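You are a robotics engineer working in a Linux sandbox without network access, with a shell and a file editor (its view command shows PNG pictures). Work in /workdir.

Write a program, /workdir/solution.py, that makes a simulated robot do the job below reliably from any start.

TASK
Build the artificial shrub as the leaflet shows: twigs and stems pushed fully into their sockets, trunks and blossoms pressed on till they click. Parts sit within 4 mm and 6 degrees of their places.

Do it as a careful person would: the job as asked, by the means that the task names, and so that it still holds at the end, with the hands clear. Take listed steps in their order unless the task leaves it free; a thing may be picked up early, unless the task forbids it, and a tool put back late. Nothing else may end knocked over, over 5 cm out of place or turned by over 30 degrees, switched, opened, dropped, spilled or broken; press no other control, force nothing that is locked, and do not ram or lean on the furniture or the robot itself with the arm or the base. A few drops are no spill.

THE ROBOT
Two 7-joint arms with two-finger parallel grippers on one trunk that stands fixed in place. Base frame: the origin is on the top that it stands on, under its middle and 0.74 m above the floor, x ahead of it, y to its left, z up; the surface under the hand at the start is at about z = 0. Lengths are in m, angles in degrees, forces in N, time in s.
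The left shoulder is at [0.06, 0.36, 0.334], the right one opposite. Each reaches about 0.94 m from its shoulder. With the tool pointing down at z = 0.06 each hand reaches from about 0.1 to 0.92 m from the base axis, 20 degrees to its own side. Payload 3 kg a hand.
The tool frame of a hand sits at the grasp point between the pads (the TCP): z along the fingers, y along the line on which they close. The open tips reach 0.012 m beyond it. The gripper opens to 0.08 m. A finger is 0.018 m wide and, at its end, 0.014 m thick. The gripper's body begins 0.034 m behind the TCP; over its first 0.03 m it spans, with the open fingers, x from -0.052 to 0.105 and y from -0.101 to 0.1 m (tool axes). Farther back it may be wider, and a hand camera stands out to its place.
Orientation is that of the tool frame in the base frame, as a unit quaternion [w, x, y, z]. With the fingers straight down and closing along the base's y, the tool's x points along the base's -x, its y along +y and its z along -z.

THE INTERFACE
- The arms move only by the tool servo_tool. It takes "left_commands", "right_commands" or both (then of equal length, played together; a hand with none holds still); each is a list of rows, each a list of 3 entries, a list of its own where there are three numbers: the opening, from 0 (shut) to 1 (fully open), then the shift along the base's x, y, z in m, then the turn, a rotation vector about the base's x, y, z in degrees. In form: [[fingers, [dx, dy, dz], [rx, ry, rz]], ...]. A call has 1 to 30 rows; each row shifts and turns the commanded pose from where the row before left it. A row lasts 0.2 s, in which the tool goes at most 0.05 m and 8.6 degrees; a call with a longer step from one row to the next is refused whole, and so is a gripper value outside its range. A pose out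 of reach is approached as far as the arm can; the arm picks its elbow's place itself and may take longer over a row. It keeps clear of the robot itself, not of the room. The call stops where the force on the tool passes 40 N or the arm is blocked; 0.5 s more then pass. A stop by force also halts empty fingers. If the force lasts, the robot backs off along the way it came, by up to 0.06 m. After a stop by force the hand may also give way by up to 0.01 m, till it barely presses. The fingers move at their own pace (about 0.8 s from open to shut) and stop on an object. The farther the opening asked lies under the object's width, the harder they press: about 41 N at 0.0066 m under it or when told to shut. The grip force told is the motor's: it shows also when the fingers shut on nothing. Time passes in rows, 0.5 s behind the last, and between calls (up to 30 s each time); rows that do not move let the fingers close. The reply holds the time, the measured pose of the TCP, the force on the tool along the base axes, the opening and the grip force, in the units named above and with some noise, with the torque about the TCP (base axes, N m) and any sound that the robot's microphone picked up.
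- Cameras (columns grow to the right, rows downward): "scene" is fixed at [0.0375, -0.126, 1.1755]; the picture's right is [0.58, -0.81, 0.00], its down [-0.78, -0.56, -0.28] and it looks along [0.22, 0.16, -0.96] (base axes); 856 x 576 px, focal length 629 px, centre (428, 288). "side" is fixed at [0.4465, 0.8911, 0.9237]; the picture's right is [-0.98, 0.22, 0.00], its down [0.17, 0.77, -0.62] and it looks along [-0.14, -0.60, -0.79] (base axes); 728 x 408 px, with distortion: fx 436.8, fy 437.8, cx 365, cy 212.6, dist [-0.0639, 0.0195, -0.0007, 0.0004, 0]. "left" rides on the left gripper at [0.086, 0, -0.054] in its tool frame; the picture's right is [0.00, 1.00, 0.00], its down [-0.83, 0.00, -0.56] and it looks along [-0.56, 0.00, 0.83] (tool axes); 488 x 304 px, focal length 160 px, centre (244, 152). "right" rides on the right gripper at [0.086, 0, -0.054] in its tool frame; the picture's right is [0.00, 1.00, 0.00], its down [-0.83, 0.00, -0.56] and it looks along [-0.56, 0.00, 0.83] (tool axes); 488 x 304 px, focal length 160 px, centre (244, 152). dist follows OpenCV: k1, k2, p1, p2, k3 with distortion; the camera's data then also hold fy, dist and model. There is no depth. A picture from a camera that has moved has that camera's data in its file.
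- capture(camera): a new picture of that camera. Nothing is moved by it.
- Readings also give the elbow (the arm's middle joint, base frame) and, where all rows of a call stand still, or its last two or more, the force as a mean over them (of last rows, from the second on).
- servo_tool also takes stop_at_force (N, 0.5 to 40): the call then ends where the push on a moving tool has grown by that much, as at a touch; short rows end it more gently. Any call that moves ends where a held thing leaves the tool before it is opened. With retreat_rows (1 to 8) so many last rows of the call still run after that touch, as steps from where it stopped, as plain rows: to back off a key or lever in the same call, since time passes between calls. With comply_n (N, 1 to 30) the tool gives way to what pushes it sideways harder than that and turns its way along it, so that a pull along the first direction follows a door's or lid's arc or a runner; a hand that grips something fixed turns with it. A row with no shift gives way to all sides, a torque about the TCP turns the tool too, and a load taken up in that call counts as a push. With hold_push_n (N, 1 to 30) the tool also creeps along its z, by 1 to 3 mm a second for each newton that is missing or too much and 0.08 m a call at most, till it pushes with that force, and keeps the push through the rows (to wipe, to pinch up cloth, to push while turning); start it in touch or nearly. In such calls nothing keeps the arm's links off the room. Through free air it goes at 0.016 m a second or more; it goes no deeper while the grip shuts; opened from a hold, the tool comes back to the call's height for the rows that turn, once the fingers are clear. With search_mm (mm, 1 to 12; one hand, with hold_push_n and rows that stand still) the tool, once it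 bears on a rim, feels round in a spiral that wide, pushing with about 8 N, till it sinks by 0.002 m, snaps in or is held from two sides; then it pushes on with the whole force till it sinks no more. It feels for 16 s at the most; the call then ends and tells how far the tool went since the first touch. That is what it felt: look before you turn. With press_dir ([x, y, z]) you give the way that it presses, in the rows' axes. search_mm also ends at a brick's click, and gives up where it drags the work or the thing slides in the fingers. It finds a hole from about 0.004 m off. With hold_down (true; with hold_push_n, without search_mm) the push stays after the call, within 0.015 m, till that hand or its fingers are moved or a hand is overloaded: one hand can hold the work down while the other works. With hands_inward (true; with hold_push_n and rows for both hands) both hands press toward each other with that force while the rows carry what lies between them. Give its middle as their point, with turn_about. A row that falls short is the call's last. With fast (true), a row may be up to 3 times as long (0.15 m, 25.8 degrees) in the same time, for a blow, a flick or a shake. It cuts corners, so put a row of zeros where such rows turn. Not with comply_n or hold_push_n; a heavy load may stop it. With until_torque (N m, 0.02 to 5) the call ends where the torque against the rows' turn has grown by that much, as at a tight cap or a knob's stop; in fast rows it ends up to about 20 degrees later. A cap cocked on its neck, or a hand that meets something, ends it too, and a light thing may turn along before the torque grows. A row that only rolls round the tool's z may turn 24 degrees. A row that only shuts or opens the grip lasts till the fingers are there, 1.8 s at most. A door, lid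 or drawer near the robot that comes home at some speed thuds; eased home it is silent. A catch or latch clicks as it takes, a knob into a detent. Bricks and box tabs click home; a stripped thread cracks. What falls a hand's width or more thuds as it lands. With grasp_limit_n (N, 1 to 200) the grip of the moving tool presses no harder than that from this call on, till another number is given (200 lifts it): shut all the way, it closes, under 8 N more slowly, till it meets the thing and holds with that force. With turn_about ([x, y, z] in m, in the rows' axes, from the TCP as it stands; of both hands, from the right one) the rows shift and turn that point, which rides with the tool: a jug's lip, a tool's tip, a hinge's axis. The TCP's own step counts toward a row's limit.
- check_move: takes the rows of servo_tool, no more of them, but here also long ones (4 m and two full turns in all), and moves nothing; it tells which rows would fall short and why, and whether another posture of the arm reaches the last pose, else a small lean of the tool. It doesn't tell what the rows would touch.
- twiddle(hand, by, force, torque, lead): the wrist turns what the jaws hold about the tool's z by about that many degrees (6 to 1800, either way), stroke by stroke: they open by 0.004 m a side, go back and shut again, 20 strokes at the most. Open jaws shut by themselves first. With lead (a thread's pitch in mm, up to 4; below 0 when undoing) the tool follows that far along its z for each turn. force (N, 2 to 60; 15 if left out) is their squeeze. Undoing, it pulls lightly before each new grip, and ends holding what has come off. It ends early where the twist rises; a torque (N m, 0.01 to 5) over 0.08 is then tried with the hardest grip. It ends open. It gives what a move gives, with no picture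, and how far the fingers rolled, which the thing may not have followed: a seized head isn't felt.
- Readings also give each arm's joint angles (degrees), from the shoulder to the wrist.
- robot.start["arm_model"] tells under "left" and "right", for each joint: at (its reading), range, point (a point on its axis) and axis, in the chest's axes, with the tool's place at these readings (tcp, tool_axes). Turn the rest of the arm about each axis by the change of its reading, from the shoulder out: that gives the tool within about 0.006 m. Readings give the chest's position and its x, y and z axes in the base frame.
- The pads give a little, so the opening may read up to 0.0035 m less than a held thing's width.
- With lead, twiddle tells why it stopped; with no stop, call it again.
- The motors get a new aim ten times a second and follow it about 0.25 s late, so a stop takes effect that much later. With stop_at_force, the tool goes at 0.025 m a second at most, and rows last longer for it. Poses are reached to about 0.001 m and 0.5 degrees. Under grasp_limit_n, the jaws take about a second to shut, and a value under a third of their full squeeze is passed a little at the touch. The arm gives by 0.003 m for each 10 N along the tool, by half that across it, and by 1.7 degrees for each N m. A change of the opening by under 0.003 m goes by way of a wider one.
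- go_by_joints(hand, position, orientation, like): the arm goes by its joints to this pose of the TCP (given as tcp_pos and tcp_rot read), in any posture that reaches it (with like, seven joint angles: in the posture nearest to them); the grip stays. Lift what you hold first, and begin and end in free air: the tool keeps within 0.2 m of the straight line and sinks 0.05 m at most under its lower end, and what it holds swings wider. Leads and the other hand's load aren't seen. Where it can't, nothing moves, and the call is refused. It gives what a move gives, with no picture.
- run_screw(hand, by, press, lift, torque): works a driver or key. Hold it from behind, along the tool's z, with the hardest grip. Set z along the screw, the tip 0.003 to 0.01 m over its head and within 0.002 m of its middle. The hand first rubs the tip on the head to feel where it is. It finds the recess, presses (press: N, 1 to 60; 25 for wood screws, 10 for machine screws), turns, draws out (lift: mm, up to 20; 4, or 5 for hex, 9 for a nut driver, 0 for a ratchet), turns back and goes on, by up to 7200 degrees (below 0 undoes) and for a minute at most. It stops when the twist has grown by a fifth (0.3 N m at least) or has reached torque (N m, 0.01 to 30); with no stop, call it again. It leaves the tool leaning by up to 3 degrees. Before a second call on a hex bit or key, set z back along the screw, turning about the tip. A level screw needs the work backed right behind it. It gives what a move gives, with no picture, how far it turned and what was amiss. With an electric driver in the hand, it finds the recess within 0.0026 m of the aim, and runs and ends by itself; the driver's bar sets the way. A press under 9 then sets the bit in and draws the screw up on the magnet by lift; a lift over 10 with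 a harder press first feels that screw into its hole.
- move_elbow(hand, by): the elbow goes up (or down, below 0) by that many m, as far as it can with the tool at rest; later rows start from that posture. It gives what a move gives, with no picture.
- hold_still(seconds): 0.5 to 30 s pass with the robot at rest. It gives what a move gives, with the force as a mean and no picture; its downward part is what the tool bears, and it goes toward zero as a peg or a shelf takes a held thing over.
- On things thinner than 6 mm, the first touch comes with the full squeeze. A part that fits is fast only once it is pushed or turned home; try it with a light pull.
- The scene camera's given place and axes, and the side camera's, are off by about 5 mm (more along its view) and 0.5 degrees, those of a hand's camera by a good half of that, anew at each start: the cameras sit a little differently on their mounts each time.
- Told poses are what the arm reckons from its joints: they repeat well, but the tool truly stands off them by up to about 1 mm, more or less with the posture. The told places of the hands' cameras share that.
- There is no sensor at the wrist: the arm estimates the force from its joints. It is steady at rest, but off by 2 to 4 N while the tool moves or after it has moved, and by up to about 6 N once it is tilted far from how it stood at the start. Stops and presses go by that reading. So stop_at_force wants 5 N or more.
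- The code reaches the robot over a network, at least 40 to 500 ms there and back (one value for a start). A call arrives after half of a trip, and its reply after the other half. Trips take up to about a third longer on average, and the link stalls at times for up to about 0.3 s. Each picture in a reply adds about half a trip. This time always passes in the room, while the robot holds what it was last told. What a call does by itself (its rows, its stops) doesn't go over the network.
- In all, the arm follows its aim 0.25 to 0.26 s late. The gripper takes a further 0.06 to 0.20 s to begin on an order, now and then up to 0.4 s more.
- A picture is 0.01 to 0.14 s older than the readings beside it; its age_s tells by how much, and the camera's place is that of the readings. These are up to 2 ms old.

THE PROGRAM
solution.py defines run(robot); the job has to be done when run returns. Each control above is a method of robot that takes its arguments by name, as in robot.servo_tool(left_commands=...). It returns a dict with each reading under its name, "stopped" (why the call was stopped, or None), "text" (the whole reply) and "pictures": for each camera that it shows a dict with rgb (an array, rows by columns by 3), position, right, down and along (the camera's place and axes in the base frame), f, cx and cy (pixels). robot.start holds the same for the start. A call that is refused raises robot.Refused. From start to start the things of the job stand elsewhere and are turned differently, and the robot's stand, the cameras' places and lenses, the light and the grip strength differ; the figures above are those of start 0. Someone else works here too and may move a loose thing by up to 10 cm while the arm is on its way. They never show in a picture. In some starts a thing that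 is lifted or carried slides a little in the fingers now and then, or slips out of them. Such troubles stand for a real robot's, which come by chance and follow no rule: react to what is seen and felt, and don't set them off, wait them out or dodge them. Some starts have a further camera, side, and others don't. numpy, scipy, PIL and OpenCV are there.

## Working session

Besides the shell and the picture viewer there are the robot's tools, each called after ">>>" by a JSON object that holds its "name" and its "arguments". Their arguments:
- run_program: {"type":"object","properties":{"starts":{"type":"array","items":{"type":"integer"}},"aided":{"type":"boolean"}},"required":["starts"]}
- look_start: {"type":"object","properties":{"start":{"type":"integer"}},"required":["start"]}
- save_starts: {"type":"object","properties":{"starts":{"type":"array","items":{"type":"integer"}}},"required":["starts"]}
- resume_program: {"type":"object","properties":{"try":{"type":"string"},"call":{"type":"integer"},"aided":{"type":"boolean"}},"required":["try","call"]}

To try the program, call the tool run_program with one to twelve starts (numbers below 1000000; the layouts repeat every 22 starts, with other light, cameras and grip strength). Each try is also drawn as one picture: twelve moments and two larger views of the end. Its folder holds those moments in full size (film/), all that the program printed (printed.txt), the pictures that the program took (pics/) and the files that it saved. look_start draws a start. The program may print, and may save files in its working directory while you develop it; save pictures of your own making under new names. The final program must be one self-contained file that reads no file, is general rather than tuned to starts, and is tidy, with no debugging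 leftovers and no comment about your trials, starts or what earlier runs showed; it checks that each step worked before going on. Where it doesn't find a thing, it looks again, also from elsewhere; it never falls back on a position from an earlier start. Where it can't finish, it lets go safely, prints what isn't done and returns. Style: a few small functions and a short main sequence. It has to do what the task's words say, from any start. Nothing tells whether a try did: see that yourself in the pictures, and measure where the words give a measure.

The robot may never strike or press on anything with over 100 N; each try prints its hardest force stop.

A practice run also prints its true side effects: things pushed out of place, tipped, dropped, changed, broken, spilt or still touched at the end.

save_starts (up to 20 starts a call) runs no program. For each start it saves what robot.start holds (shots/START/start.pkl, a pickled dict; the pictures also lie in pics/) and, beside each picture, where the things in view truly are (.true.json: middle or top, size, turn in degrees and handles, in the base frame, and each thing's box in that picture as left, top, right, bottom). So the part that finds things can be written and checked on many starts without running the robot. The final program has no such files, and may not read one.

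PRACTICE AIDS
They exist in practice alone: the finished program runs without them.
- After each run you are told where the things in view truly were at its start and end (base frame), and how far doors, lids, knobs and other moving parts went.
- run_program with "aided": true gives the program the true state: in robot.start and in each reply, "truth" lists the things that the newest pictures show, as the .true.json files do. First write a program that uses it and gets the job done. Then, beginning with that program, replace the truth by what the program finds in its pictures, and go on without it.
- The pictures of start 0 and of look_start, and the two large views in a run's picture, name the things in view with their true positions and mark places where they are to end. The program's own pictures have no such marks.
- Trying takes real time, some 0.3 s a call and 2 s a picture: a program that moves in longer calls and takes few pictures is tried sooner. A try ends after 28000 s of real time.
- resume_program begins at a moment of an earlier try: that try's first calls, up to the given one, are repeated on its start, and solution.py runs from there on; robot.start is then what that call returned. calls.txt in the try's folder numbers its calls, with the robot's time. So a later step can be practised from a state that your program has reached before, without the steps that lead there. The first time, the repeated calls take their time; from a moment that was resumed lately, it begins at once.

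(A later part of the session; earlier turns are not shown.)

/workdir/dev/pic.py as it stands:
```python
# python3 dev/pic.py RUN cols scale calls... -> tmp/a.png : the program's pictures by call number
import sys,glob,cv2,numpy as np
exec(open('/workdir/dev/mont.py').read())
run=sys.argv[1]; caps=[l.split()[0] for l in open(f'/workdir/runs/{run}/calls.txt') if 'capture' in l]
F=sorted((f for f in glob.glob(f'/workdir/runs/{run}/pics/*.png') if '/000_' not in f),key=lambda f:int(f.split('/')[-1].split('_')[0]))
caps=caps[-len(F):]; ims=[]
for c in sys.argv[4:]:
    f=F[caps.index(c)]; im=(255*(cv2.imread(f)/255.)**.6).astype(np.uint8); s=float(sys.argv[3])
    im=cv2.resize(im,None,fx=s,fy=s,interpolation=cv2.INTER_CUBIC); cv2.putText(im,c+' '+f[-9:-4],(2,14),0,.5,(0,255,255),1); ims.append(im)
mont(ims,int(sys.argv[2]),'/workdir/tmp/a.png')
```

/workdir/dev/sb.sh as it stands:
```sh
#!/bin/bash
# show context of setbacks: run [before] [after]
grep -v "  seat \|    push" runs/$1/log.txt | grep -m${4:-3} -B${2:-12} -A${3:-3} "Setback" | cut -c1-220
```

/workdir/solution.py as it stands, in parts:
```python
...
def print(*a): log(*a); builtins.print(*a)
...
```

View /workdir/tmp/a.png

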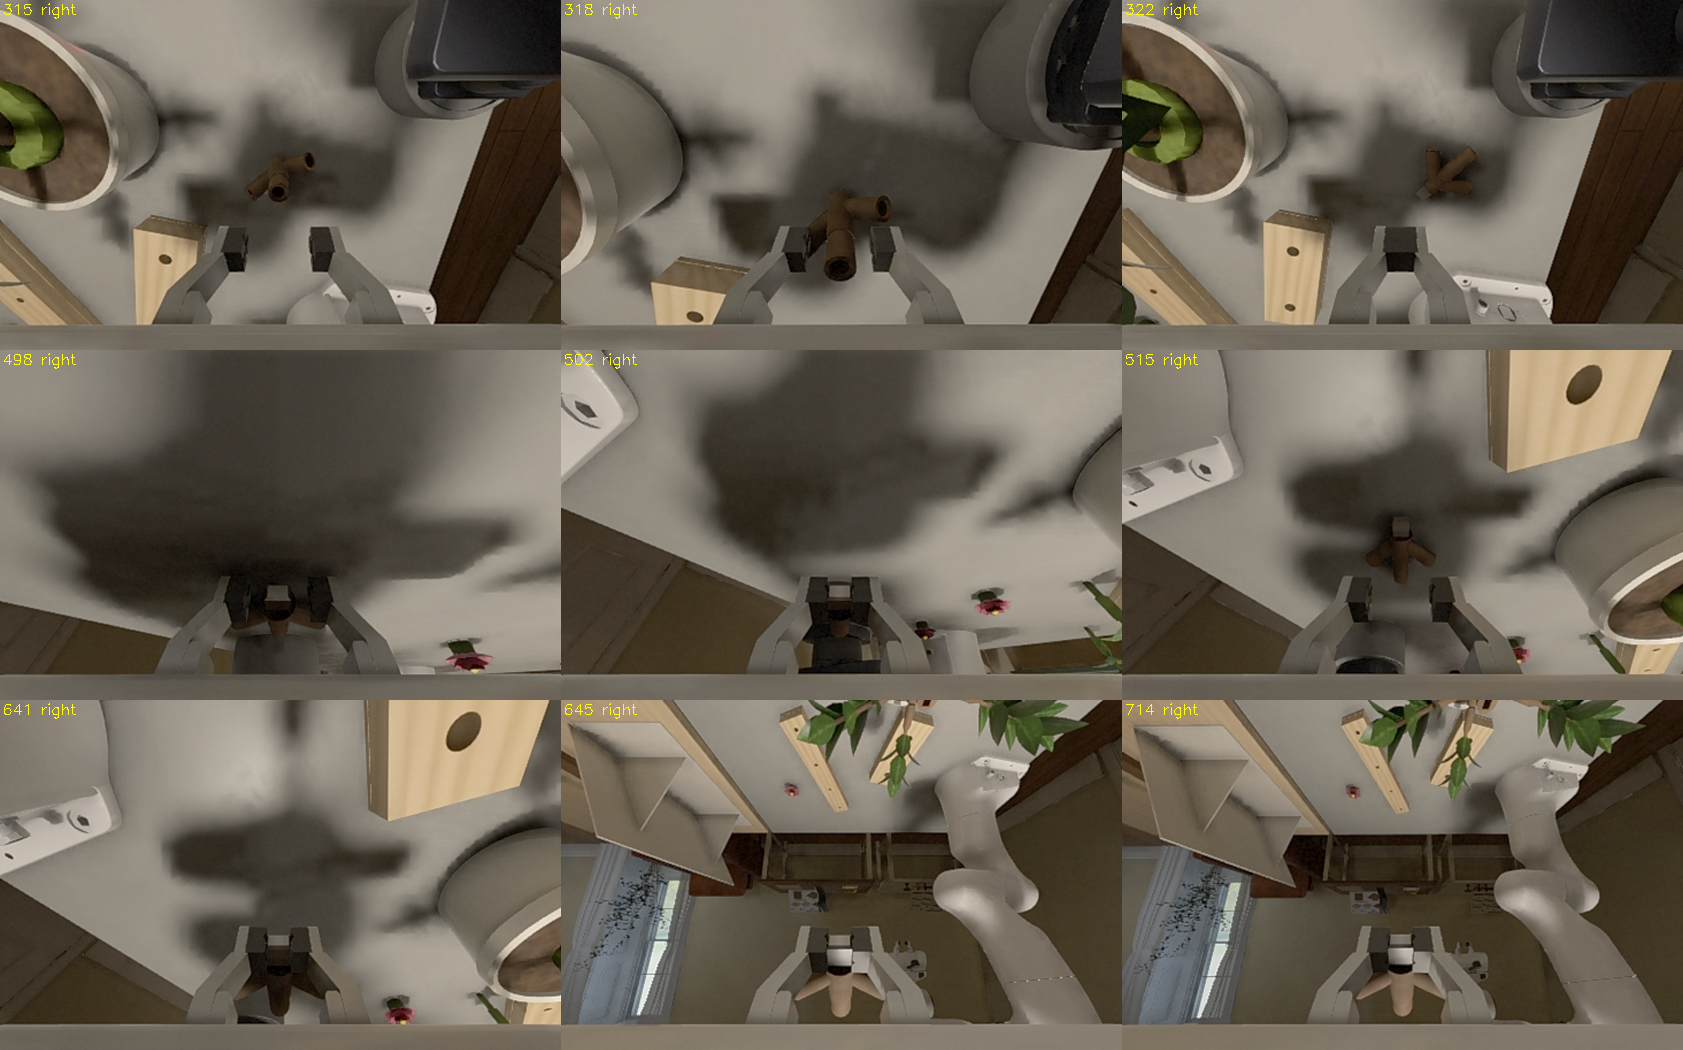

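```bash
cd /workdir; for r in 75 68 72 76 100 102; do echo "=== $r"; grep -v "  seat \|    push\|    settle\|measured" runs/044_start$r/log.txt | grep -B4 -A5 'Setback' | cut -c1-150; done; echo; bash dev/sb.sh 037_start50 6 1 1 | cut -c1-150
```

```text
=== 75
 699 #433 CHECKPOINT 10 call 433
 699 #433 PICK stem [ 0.134 -0.488  0.   ] right tilt -45 h 81 cost 1.1 [0. 0. 1.]
 722 #445   width 0.0096 F [-0.2  0.7  1. ]
 724 #448   in hand [ 0.7  0.2 -0.2 -0.  -0.1  0. ]
 731 #452 Setback: the stem is not in the fingers as it was.
 734 #453 ASIDE stem [[-0.0, 0.0, 1.0], [0.51, 0.069, 0.0]] 12
 812 #505 SURVEY 2 16 views
 812 #505 CHECKPOINT 11 call 505
 812 #505 PICK stem [0.51  0.069 0.   ] left tilt 0 h 81 cost -0.6 [0. 0. 1.]
 847 #515   width 0.0096 F [ 1.2 -0.4  2. ]
=== 68
 202 #141 PICK stem [ 0.145 -0.214  0.   ] left tilt 15 h 81 cost 0.3 None
 226 #154   width 0.0098 F [-1.  -0.4 -1. ]
 229 #157   in hand [ 0.  -0.2 -0.1 -0.1 -0.2 -0.2]
 229 #157 ASIDE stem [[-0.0, 0.0, 1.0], [0.54, -0.15, 0.0]] 12
 240 #164 Setback: the stem is not where it was.
 292 #203 SURVEY 2 16 views
 292 #203    confirm stem [0.63]
 292 #203 CHECKPOINT 4 call 203
 292 #203 PICK stem [ 0.535 -0.146  0.004] right tilt -90 h 35 cost 1.2 None
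 308 #212   width 0.0112 F [-0.5  0.1  3.5]
--
 379 #256   in hand [-1.8 -0.4  1.2 -1.2  1.1 -0.2]
 379 #256 ASIDE stem [[-0.0, 0.0, 1.0], [0.48, 0.09, 0.0]] 12
 379 #256   route 80
 384 #257 refused [-152.4  -47.5  -79.5   42.7  -80.1   63.2  -66.5] [-153.  -15.  -53.   10. -110.   68.  -75.]
 406 #270 Setback: the stem is not where it was.
 450 #307 SURVEY 3 16 views
 450 #307    confirm stem [0.4  0.62]
 450 #307 CHECKPOINT 5 call 307
 450 #307 PICK twig [ 0.511 -0.03  -0.   ] right tilt 15 h 133 cost -0.2 [ 0.  -0.9  0.5]
 469 #314   width 0.0235 F [-0.4  0.7  2. ]
=== 72
 471 #282   ended at -0.5 F 7.7 False
 475 #285   seated 0.78 [-0.  -0.1  0.1 -1.5  1.8 -6.1]
 475 #285 CHECKPOINT 6 call 285
 475 #285 PICK twig [0.38  0.308 0.   ] right tilt 0 h 133 cost -0.4 [ 0.8 -0.   0.6]
 494 #295 Setback: the twig is not where it was.
 554 #336 SURVEY 2 16 views
 554 #336    confirm twig [0.59]
 554 #336 CHECKPOINT 7 call 336
 554 #336 PICK twig [0.393 0.319 0.004] left tilt 45 h 145 cost 0.6 None
 580 #346   width 0.0231 F [ 1.9 -2.6  0.6]
=== 76
 422 #226   ended at 0.2 F 6.9 False
 425 #229   seated 0.64 [ 0.  -0.1  0.8 -1.6 -2.   1.3]
 425 #229 CHECKPOINT 6 call 229
 425 #229 PICK twig [0.34  0.343 0.   ] right tilt 0 h 145 cost -0.1 [ 0.8 -0.   0.6]
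 435 #234 Setback: the twig is not where it was.
 506 #277 SURVEY 2 16 views
 506 #277    confirm ring [0.23 0.12 0.2  0.2  0.19 0.15 0.16 0.25 0.22 0.17 0.25 0.15 0.25 0.23 0.13 0.18 0.26]
 506 #277    confirm twig [0.53 0.53 0.25 0.25 0.11 0.11 0.12 0.11 0.14 0.25 0.09 0.07 0.11 0.11 0.12 0.23 0.12 0.08 0.1  0.13 0.1  0.14 0.11]
 506 #277    confirm twig [0.53 0.25 0.09 0.25 0.12 0.07 0.13 0.09 0.14 0.12 0.15 0.28 0.12 0.1  0.13 0.11 0.12 0.43 0.11 0.11 0.1  0.08]
 506 #277 CHECKPOINT 7 call 277
=== 100
 419 #293 PICK twig [0.221 0.408 0.   ] left tilt -60 h 145 cost 1.0 None
 431 #302   width 0.0223 F [0.3 1.9 1. ]
 433 #305   in hand [ 0.9  0.6 -0.1  1.7 -0.1 -1.4]
 433 #305 ASIDE twig [[0.0, -0.0, 1.0], [0.57, -0.02, 0.0]] 12
 447 #314 Setback: the twig is not where it was.
 496 #354 SURVEY 2 16 views
 496 #354    confirm twig [0.62]
 496 #354 CHECKPOINT 8 call 354
 496 #354 PICK twig [ 0.571 -0.004  0.005] left tilt 15 h 145 cost 0.2 [ 0.8 -0.   0.6]
 521 #364   width 0.0229 F [ 1.3  0.6 -0.4]
=== 102
 846 #493   ended at 0.2 F 1.6 True
 849 #496   seated 0.47 [ 0.2 -0.1 -0.5  0.5  2.1 -2.2]
 849 #496 CHECKPOINT 14 call 496
 849 #496 PICK blossom [0.181 0.099 0.   ] left tilt 15 h 19 cost 1.7 [0. 0. 1.]
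 856 #499 Setback: there is no free way for the left arm.
 932 #538 SURVEY 2 16 views
 932 #538 CHECKPOINT 15 call 538
 932 #538 PICK blossom [0.181 0.099 0.   ] left tilt 15 h 19 cost 1.7 [0. 0. 1.]
 948 #541 Setback: there is no free way for the left arm.
1018 #580 SURVEY 3 16 views
1018 #580 CHECKPOINT 16 call 580
1018 #580 PICK blossom [0.181 0.099 0.   ] left tilt 15 h 19 cost 2.0 [ 0. -0.  1.]
1032 #583 Setback: there is no free way for the left arm.
1098 #620 SURVEY 4 16 views
1098 #620 CHECKPOINT 17 call 620
1098 #620 PICK blossom [ 0.181  0.099 -0.   ] left tilt -30 h 19 cost 1.1 [-0.  0.  1.]
1112 #623   route 595
1136 #634   width 0.0439 F [2.1 0.3 1. ]

 455 #331     settle twig [0.69]
 455 #331   seated 0.69 [ 0.  -0.3  0.5 -2.4 -0.1  0.6]
 455 #331        seated twig err [ 0.4 -0.4  0.5] tilt 54/54 | 
 455 #331 CHECKPOINT 7 call 331
 455 #331 PICK upper [0.167 0.057 0.   ] right tilt -15 h 70 cost -0.4 [-0.  0.  1.]
 464 #336     settle upper [0.21 0.22 0.22 0.22 0.21]
 464 #336 Setback: the upper is not where it was.
 519 #378 SURVEY 2 16 views
```

```bash
cd /workdir; grep -A3 'CHECKPOINT 7' runs/044_start76/log.txt | cut -c1-150;  sed -n 284,296p runs/044_start72/calls.txt | tr '\n' ';'; echo; sed -n 228,235p runs/044_start76/calls.txt | tr '\n' ';'; grep -A12 'CHECKPOINT 6' runs/044_start72/log.txt | cut -c1-150 | head -6; cat dev/peek.py; python3 dev/pic.py 044_start68 3 1.15 150 153 157 164 256 270; cp tmp/a.png tmp/b.png; python3 dev/pic.py 044_start72 3 1.15 285 295
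```

```text
 506 #277 CHECKPOINT 7 call 277
 506 #277 PICK twig [0.348 0.345 0.003] left tilt 30 h 145 cost -0.0 [ 0.8 -0.   0.6]
 546 #283     settle twig [0.68]
 551 #286     settle twig [0.65]
284 475.0 s servo_tool;285 475.3 s capture;286 478.2 s go_by_joints;287 479.4 s go_by_joints;288 480.9 s go_by_joints;289 483.2 s go_by_joints;290 485.6 s go_by_joints;291 486.6 s servo_tool;292 489.5 s go_by_joints;293 492.8 s go_by_joints;294 494.3 s go_by_joints;295 494.7 s capture;296 497.4 s go_by_joints;
228 425.3 s servo_tool;229 425.8 s capture;230 428.2 s servo_tool;231 431.4 s go_by_joints;232 432.6 s go_by_joints;233 435.1 s go_by_joints;234 435.6 s capture;235 437.9 s go_by_joints; 475 #285 CHECKPOINT 6 call 285
 475 #285 PICK twig [0.38  0.308 0.   ] right tilt 0 h 133 cost -0.4 [ 0.8 -0.   0.6]
 494 #295     settle twig [0.04]
 494 #295 Setback: the twig is not where it was.
 554 #336 SURVEY 2 16 views
 554 #336     settle planter [0.61]
def run(robot):
    s=robot.start
    for a in ('left','right'): print(a,s[a+'_joint angles'],s[a+'_tcp_pos'])
    print(s['text'][-300:])
```

View /workdir/tmp/b.png

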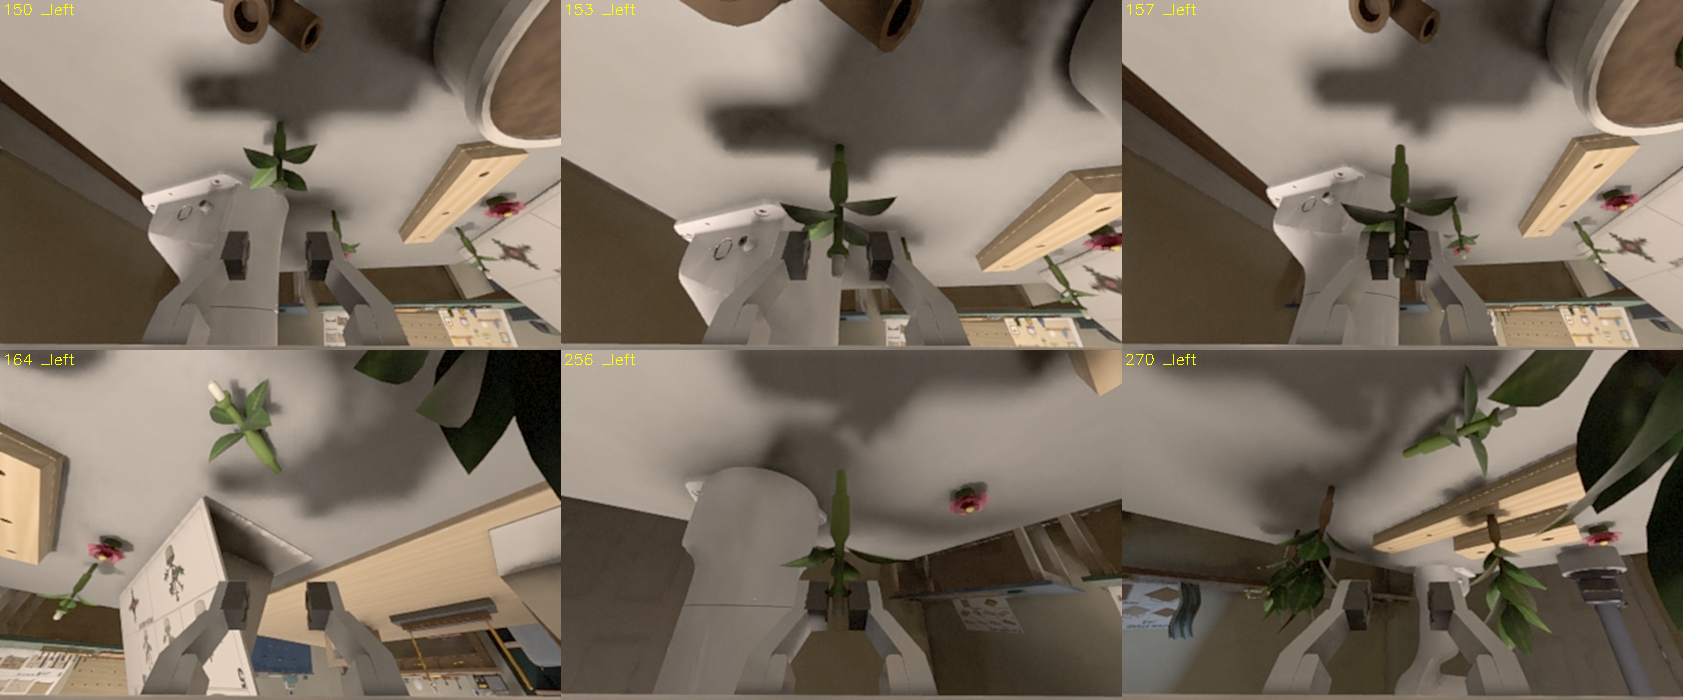

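```bash
cd /workdir; for f in runs/03[6-9]*/log.txt runs/04[34]*/log.txt; do grep -v 'route\|refused\|reply\|miss\|off ' $f | grep -A2 'ASIDE' | awk '/ASIDE/{k=$4; up=($7 ~ /1.0/)} /settle/&&k{ok=1; getline n; print k,(up?"up":"lying"),(n ~ /not where/?"FELL":"ok"); k=""}'; done | sort | uniq -c; cat > dev/peek2.py <<'E'
def run(robot):
    s=robot.start
    for a in ('left','right'): print(a,s[a+'_joint angles'],s[a+'_tcp_pos'])
    for t in robot.capture(camera='scene')['truth']:
        if 'twig' in t['name'] and t['centre'][2]<.1 and 'block' not in t['name']: print(t['name'],t['centre'])
E
cp dev/peek2.py solution.py; grep 'PICK\|CHECKP' runs/044_start76/log.txt | sed -n 8,14p | cut -c1-120
```

```text
     31 blossom up ok
      9 lower up ok
      3 stem up FELL
     18 stem up ok
      1 twig up FELL
     68 twig up ok
      4 upper lying ok
      7 upper up ok
 302 #159 PICK twig [0.517 0.392 0.   ] left tilt 15 h 145 cost 0.2 [-0.  -0.9  0.5]
 361 #194 CHECKPOINT 5 call 194
 361 #194 PICK twig [0.474 0.24  0.01 ] right tilt 15 h 145 cost -0.1 [-0.8 -0.   0.6]
 425 #229 CHECKPOINT 6 call 229
 425 #229 PICK twig [0.34  0.343 0.   ] right tilt 0 h 145 cost -0.1 [ 0.8 -0.   0.6]
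 506 #277 CHECKPOINT 7 call 277
 506 #277 PICK twig [0.348 0.345 0.003] left tilt 30 h 145 cost -0.0 [ 0.8 -0.   0.6]
```

>>> {"name": "resume_program", "arguments": {"try": "044_start76", "call": 229, "aided": true}}

```text
start 76: the program ran to its end; ended at 423 s after 1 calls; force stops 0; side effects: none; picture: runs/045_start76/film.png
truly, at the start (base frame, m): green moss ring middle [0.208, -0.268, 0.008], turned 175.0 degrees; leafy twig middle [0.34, 0.342, 0.076], turned -133.0 degrees; leafy twig middle [0.517, 0.391, 0.076], turned 105.0 degrees; leafy twig middle [0.473, 0.24, 0.086], turned -41.0 degrees; leafy twig middle [0.479, 0.148, 0.086], turned -41.0 degrees; flower stem middle [0.238, -0.361, 0.045], turned -178.0 degrees; flower stem middle [0.497, -0.008, 0.045], turned -104.0 degrees; flower stem middle [0.129, -0.129, 0.045], turned -110.0 degrees; long lower trunk middle [0.179, 0.127, 0.053], turned -79.0 degrees; short upper trunk middle [0.137, 0.235, 0.04], turned 14.0 degrees; pink camellia blossom middle [0.255, -0.099, 0.015], turned 110.0 degrees; pink camellia blossom middle [0.177, -0.023, 0.015], turned -69.0 degrees; pink camellia blossom middle [0.406, -0.379, 0.015], turned -149.0 degrees; leaflet middle [0.614, -0.304, 0.133], turned -91.0 degrees; twig block middle [0.47, 0.286, 0.013], turned -86.0 degrees; stem block middle [0.36, -0.19, 0.013], turned -90.0 degrees
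truly, at the end (base frame, m): green moss ring middle [0.321, 0.05, 0.074], turned 128.0 degrees; leafy twig middle [0.414, 0.356, 0.036], turned -119.0 degrees; leafy twig middle [0.32, -0.036, 0.137], turned 156.0 degrees; leafy twig middle [0.243, 0.051, 0.179], turned 48.0 degrees; leafy twig middle [0.32, 0.136, 0.136], turned 5.0 degrees; flower stem middle [0.497, -0.008, 0.045], turned -104.0 degrees; flower stem middle [0.129, -0.129, 0.045], turned -110.0 degrees; long lower trunk middle [0.32, 0.05, 0.111], turned -90.0 degrees; short upper trunk middle [0.137, 0.235, 0.04], turned 14.0 degrees; pink camellia blossom middle [0.255, -0.099, 0.015], turned 110.0 degrees; pink camellia blossom middle [0.177, -0.023, 0.015], turned -69.0 degrees; pink camellia blossom middle [0.406, -0.379, 0.015], turned -149.0 degrees; weighted white planter middle [0.32, 0.05, 0.04], turned -90.0 degrees; trunk block middle [0.204, 0.282, 0.015], turned -93.0 degrees; stem block middle [0.36, -0.19, 0.013], turned -90.0 degrees
left [-77.4, -19.9, -2.2, 115.0, -0.7, 85.1, 0.6] [0.1372, 0.8004, 0.5]
right [107.3, -19.2, -18.5, 151.2, -54.7, 56.4, -41.9] [0.1567, 0.045, 0.2684]
leafy twig [0.414, 0.356, 0.036]
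```

```bash
cd /workdir; awk '$1>=150 && $1<=229 && $4=="capture"{printf "%s ",$1}' runs/044_start76/calls.txt; ls runs/044_start76/film; sed -n 160,212p runs/044_start76/calls.txt | awk '{printf "%s:%s ",$1,substr($4,1,2)}'; python3 dev/pic.py 044_start76 4 .85 $(awk '$1>=160 && $1<=229 && $4=="capture"{printf "%s ",$1}' runs/044_start76/calls.txt)
```

```text
159 166 169 173 178 180 182 194 203 206 210 214 216 218 229 00_0s.png
01_36s.png
02_61s.png
03_132s.png
04_185s.png
05_265s.png
06_328s.png
07_459s.png
08_666s.png
09_868s.png
10_962s.png
11_1102s.png
160:se 161:go 162:go 163:go 164:go 165:go 166:ca 167:se 168:se 169:ca 170:se 171:se 172:se 173:ca 174:go 175:go 176:go 177:se 178:ca 179:se 180:ca 181:se 182:ca 183:se 184:se 185:se 186:se 187:se 188:se 189:se 190:se 191:se 192:se 193:se 194:ca 195:go 196:go 197:go 198:se 199:go 200:go 201:go 202:go 203:ca 204:se 205:se 206:ca 207:se 208:se 209:se 210:ca 211:go 212:go 
```

View /workdir/tmp/a.png

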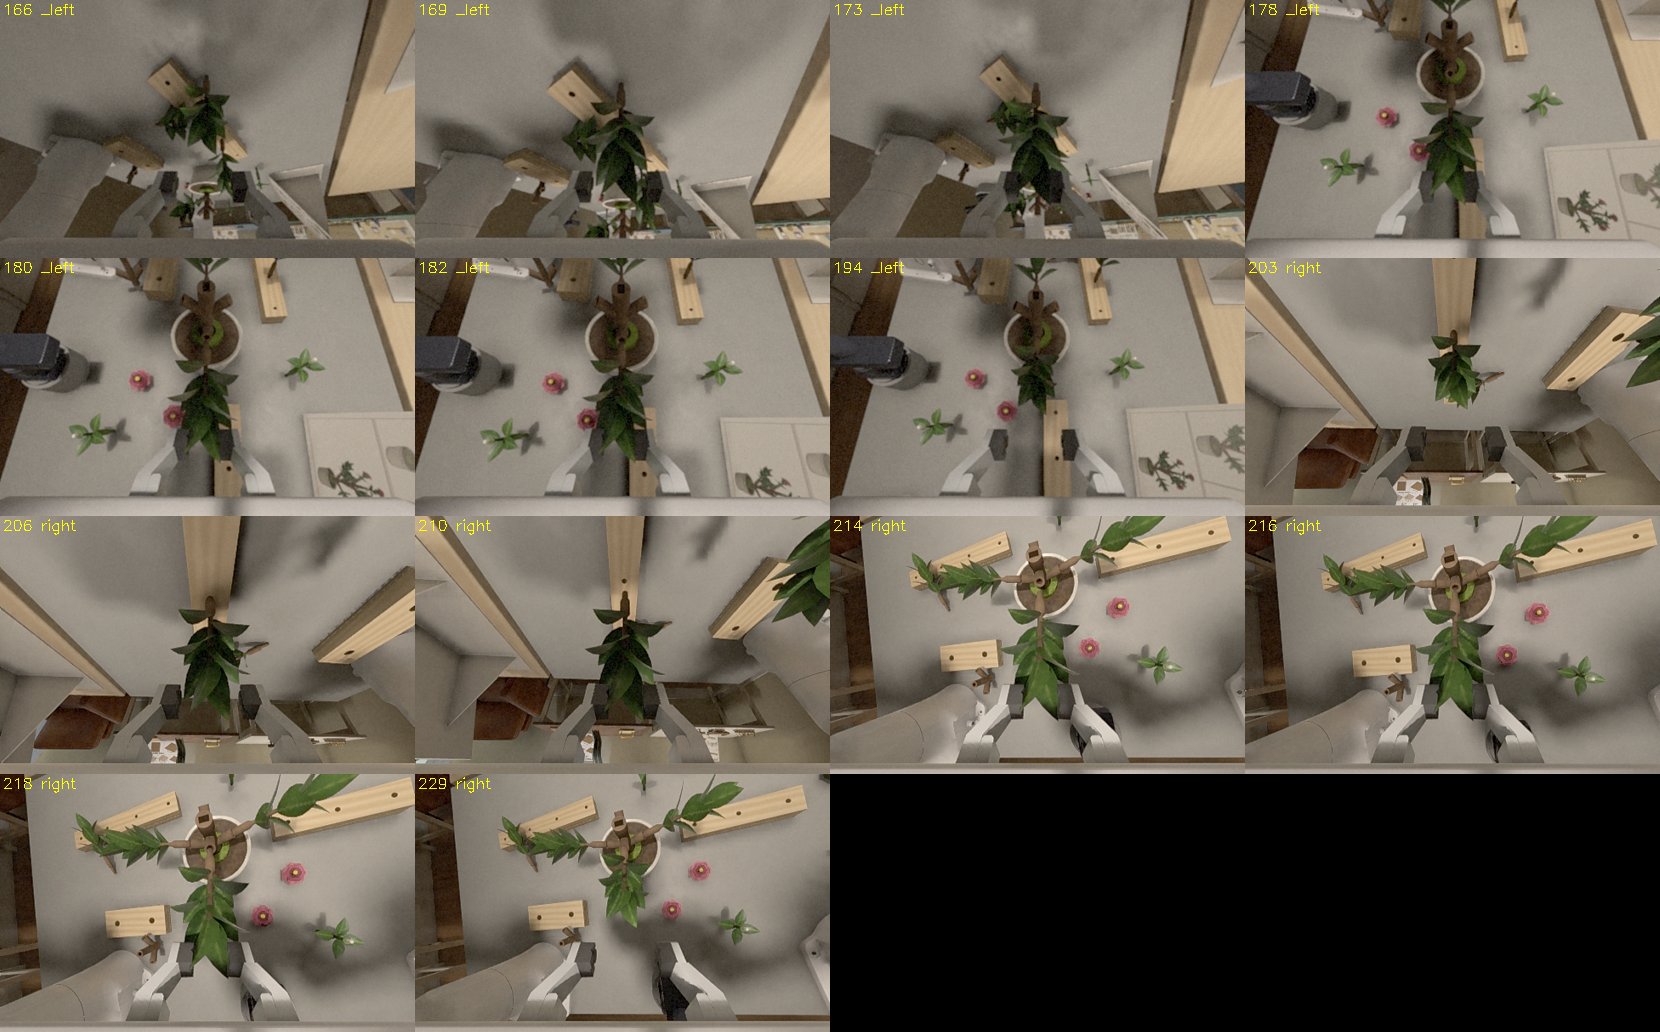

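>>> {"name": "resume_program", "arguments": {"try": "044_start76", "call": 176, "aided": true}}

```text
start 76: the program ran to its end; ended at 339 s after 1 calls; force stops 0; side effects: fc twig1 is still touched; picture: runs/046_start76/film.png
truly, at the start (base frame, m): green moss ring middle [0.208, -0.268, 0.008], turned 175.0 degrees; leafy twig middle [0.34, 0.342, 0.076], turned -133.0 degrees; leafy twig middle [0.517, 0.391, 0.076], turned 105.0 degrees; leafy twig middle [0.473, 0.24, 0.086], turned -41.0 degrees; leafy twig middle [0.479, 0.148, 0.086], turned -41.0 degrees; flower stem middle [0.238, -0.361, 0.045], turned -178.0 degrees; flower stem middle [0.497, -0.008, 0.045], turned -104.0 degrees; flower stem middle [0.129, -0.129, 0.045], turned -110.0 degrees; long lower trunk middle [0.179, 0.127, 0.053], turned -79.0 degrees; short upper trunk middle [0.137, 0.235, 0.04], turned 14.0 degrees; pink camellia blossom middle [0.255, -0.099, 0.015], turned 110.0 degrees; pink camellia blossom middle [0.177, -0.023, 0.015], turned -69.0 degrees; pink camellia blossom middle [0.406, -0.379, 0.015], turned -149.0 degrees; leaflet middle [0.614, -0.304, 0.133], turned -91.0 degrees; twig block middle [0.47, 0.286, 0.013], turned -86.0 degrees; stem block middle [0.36, -0.19, 0.013], turned -90.0 degrees
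truly, at the end (base frame, m): green moss ring middle [0.321, 0.05, 0.074], turned 128.0 degrees; leafy twig middle [0.414, 0.356, 0.036], turned -119.0 degrees; leafy twig middle [0.343, -0.096, 0.181], turned 152.0 degrees; leafy twig middle [0.473, 0.241, 0.086], turned -41.0 degrees; leafy twig middle [0.32, 0.136, 0.137], turned 3.0 degrees; flower stem middle [0.238, -0.361, 0.045], turned -178.0 degrees; flower stem middle [0.497, -0.008, 0.045], turned -104.0 degrees; flower stem middle [0.129, -0.129, 0.045], turned -110.0 degrees; long lower trunk middle [0.32, 0.05, 0.111], turned -90.0 degrees; short upper trunk middle [0.137, 0.235, 0.04], turned 14.0 degrees; pink camellia blossom middle [0.255, -0.099, 0.015], turned 110.0 degrees; pink camellia blossom middle [0.177, -0.023, 0.015], turned -69.0 degrees; pink camellia blossom middle [0.406, -0.379, 0.015], turned -149.0 degrees; stem block middle [0.36, -0.19, 0.013], turned -90.0 degrees; weighted white planter middle [0.32, 0.05, 0.04], turned -90.0 degrees; leaflet middle [0.614, -0.304, 0.133], turned -91.0 degrees
left [59.9, 38.1, 12.0, 80.6, -24.7, 101.9, -13.3] [0.3375, -0.1543, 0.2181]
right [-76.9, -20.0, -2.5, 115.0, -0.9, 85.1, 0.8] [0.1383, -0.8001, 0.5006]
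leafy twig [0.414, 0.356, 0.036]
leafy twig [0.473, 0.241, 0.086]
```

>>> {"name": "resume_program", "arguments": {"try": "044_start76", "call": 195, "aided": true}}

```text
start 76: the program ran to its end; ended at 368 s after 1 calls; force stops 0; side effects: none; picture: runs/047_start76/film.png
truly, at the start (base frame, m): green moss ring middle [0.208, -0.268, 0.008], turned 175.0 degrees; leafy twig middle [0.34, 0.342, 0.076], turned -133.0 degrees; leafy twig middle [0.517, 0.391, 0.076], turned 105.0 degrees; leafy twig middle [0.473, 0.24, 0.086], turned -41.0 degrees; leafy twig middle [0.479, 0.148, 0.086], turned -41.0 degrees; flower stem middle [0.238, -0.361, 0.045], turned -178.0 degrees; flower stem middle [0.497, -0.008, 0.045], turned -104.0 degrees; flower stem middle [0.129, -0.129, 0.045], turned -110.0 degrees; long lower trunk middle [0.179, 0.127, 0.053], turned -79.0 degrees; short upper trunk middle [0.137, 0.235, 0.04], turned 14.0 degrees; pink camellia blossom middle [0.255, -0.099, 0.015], turned 110.0 degrees; pink camellia blossom middle [0.177, -0.023, 0.015], turned -69.0 degrees; pink camellia blossom middle [0.406, -0.379, 0.015], turned -149.0 degrees; leaflet middle [0.614, -0.304, 0.133], turned -91.0 degrees; twig block middle [0.47, 0.286, 0.013], turned -86.0 degrees; stem block middle [0.36, -0.19, 0.013], turned -90.0 degrees
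truly, at the end (base frame, m): green moss ring middle [0.321, 0.05, 0.074], turned 128.0 degrees; leafy twig middle [0.414, 0.356, 0.036], turned -119.0 degrees; leafy twig middle [0.32, -0.036, 0.137], turned 156.0 degrees; leafy twig middle [0.473, 0.241, 0.086], turned -41.0 degrees; leafy twig middle [0.32, 0.136, 0.136], turned 5.0 degrees; flower stem middle [0.238, -0.361, 0.045], turned -178.0 degrees; flower stem middle [0.497, -0.008, 0.045], turned -104.0 degrees; flower stem middle [0.129, -0.129, 0.045], turned -110.0 degrees; long lower trunk middle [0.32, 0.05, 0.111], turned -90.0 degrees; short upper trunk middle [0.137, 0.235, 0.04], turned 14.0 degrees; pink camellia blossom middle [0.255, -0.099, 0.015], turned 110.0 degrees; pink camellia blossom middle [0.177, -0.023, 0.015], turned -69.0 degrees; pink camellia blossom middle [0.406, -0.379, 0.015], turned -149.0 degrees; twig block middle [0.47, 0.287, 0.013], turned -86.0 degrees
left [-5.5, 11.5, 11.2, 91.5, -15.6, 103.6, -6.2] [0.5877, 0.3717, 0.404]
right [-76.8, -20.0, -2.5, 115.0, -0.9, 85.1, 0.9] [0.1385, -0.8001, 0.5006]
leafy twig [0.414, 0.356, 0.036]
leafy twig [0.473, 0.241, 0.086]
```

```bash
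cd /workdir; ls; wc -l src/*
```

```text
dev
old
pics
runs
shots
solution.py
src
start0
tmp
  130 src/1_geometry.py
  112 src/2_parts.py
  363 src/3_arms.py
  215 src/4_vision.py
  178 src/5_finding.py
  184 src/6_cell.py
  172 src/7_planning.py
  281 src/8_job.py
 1635 total
```

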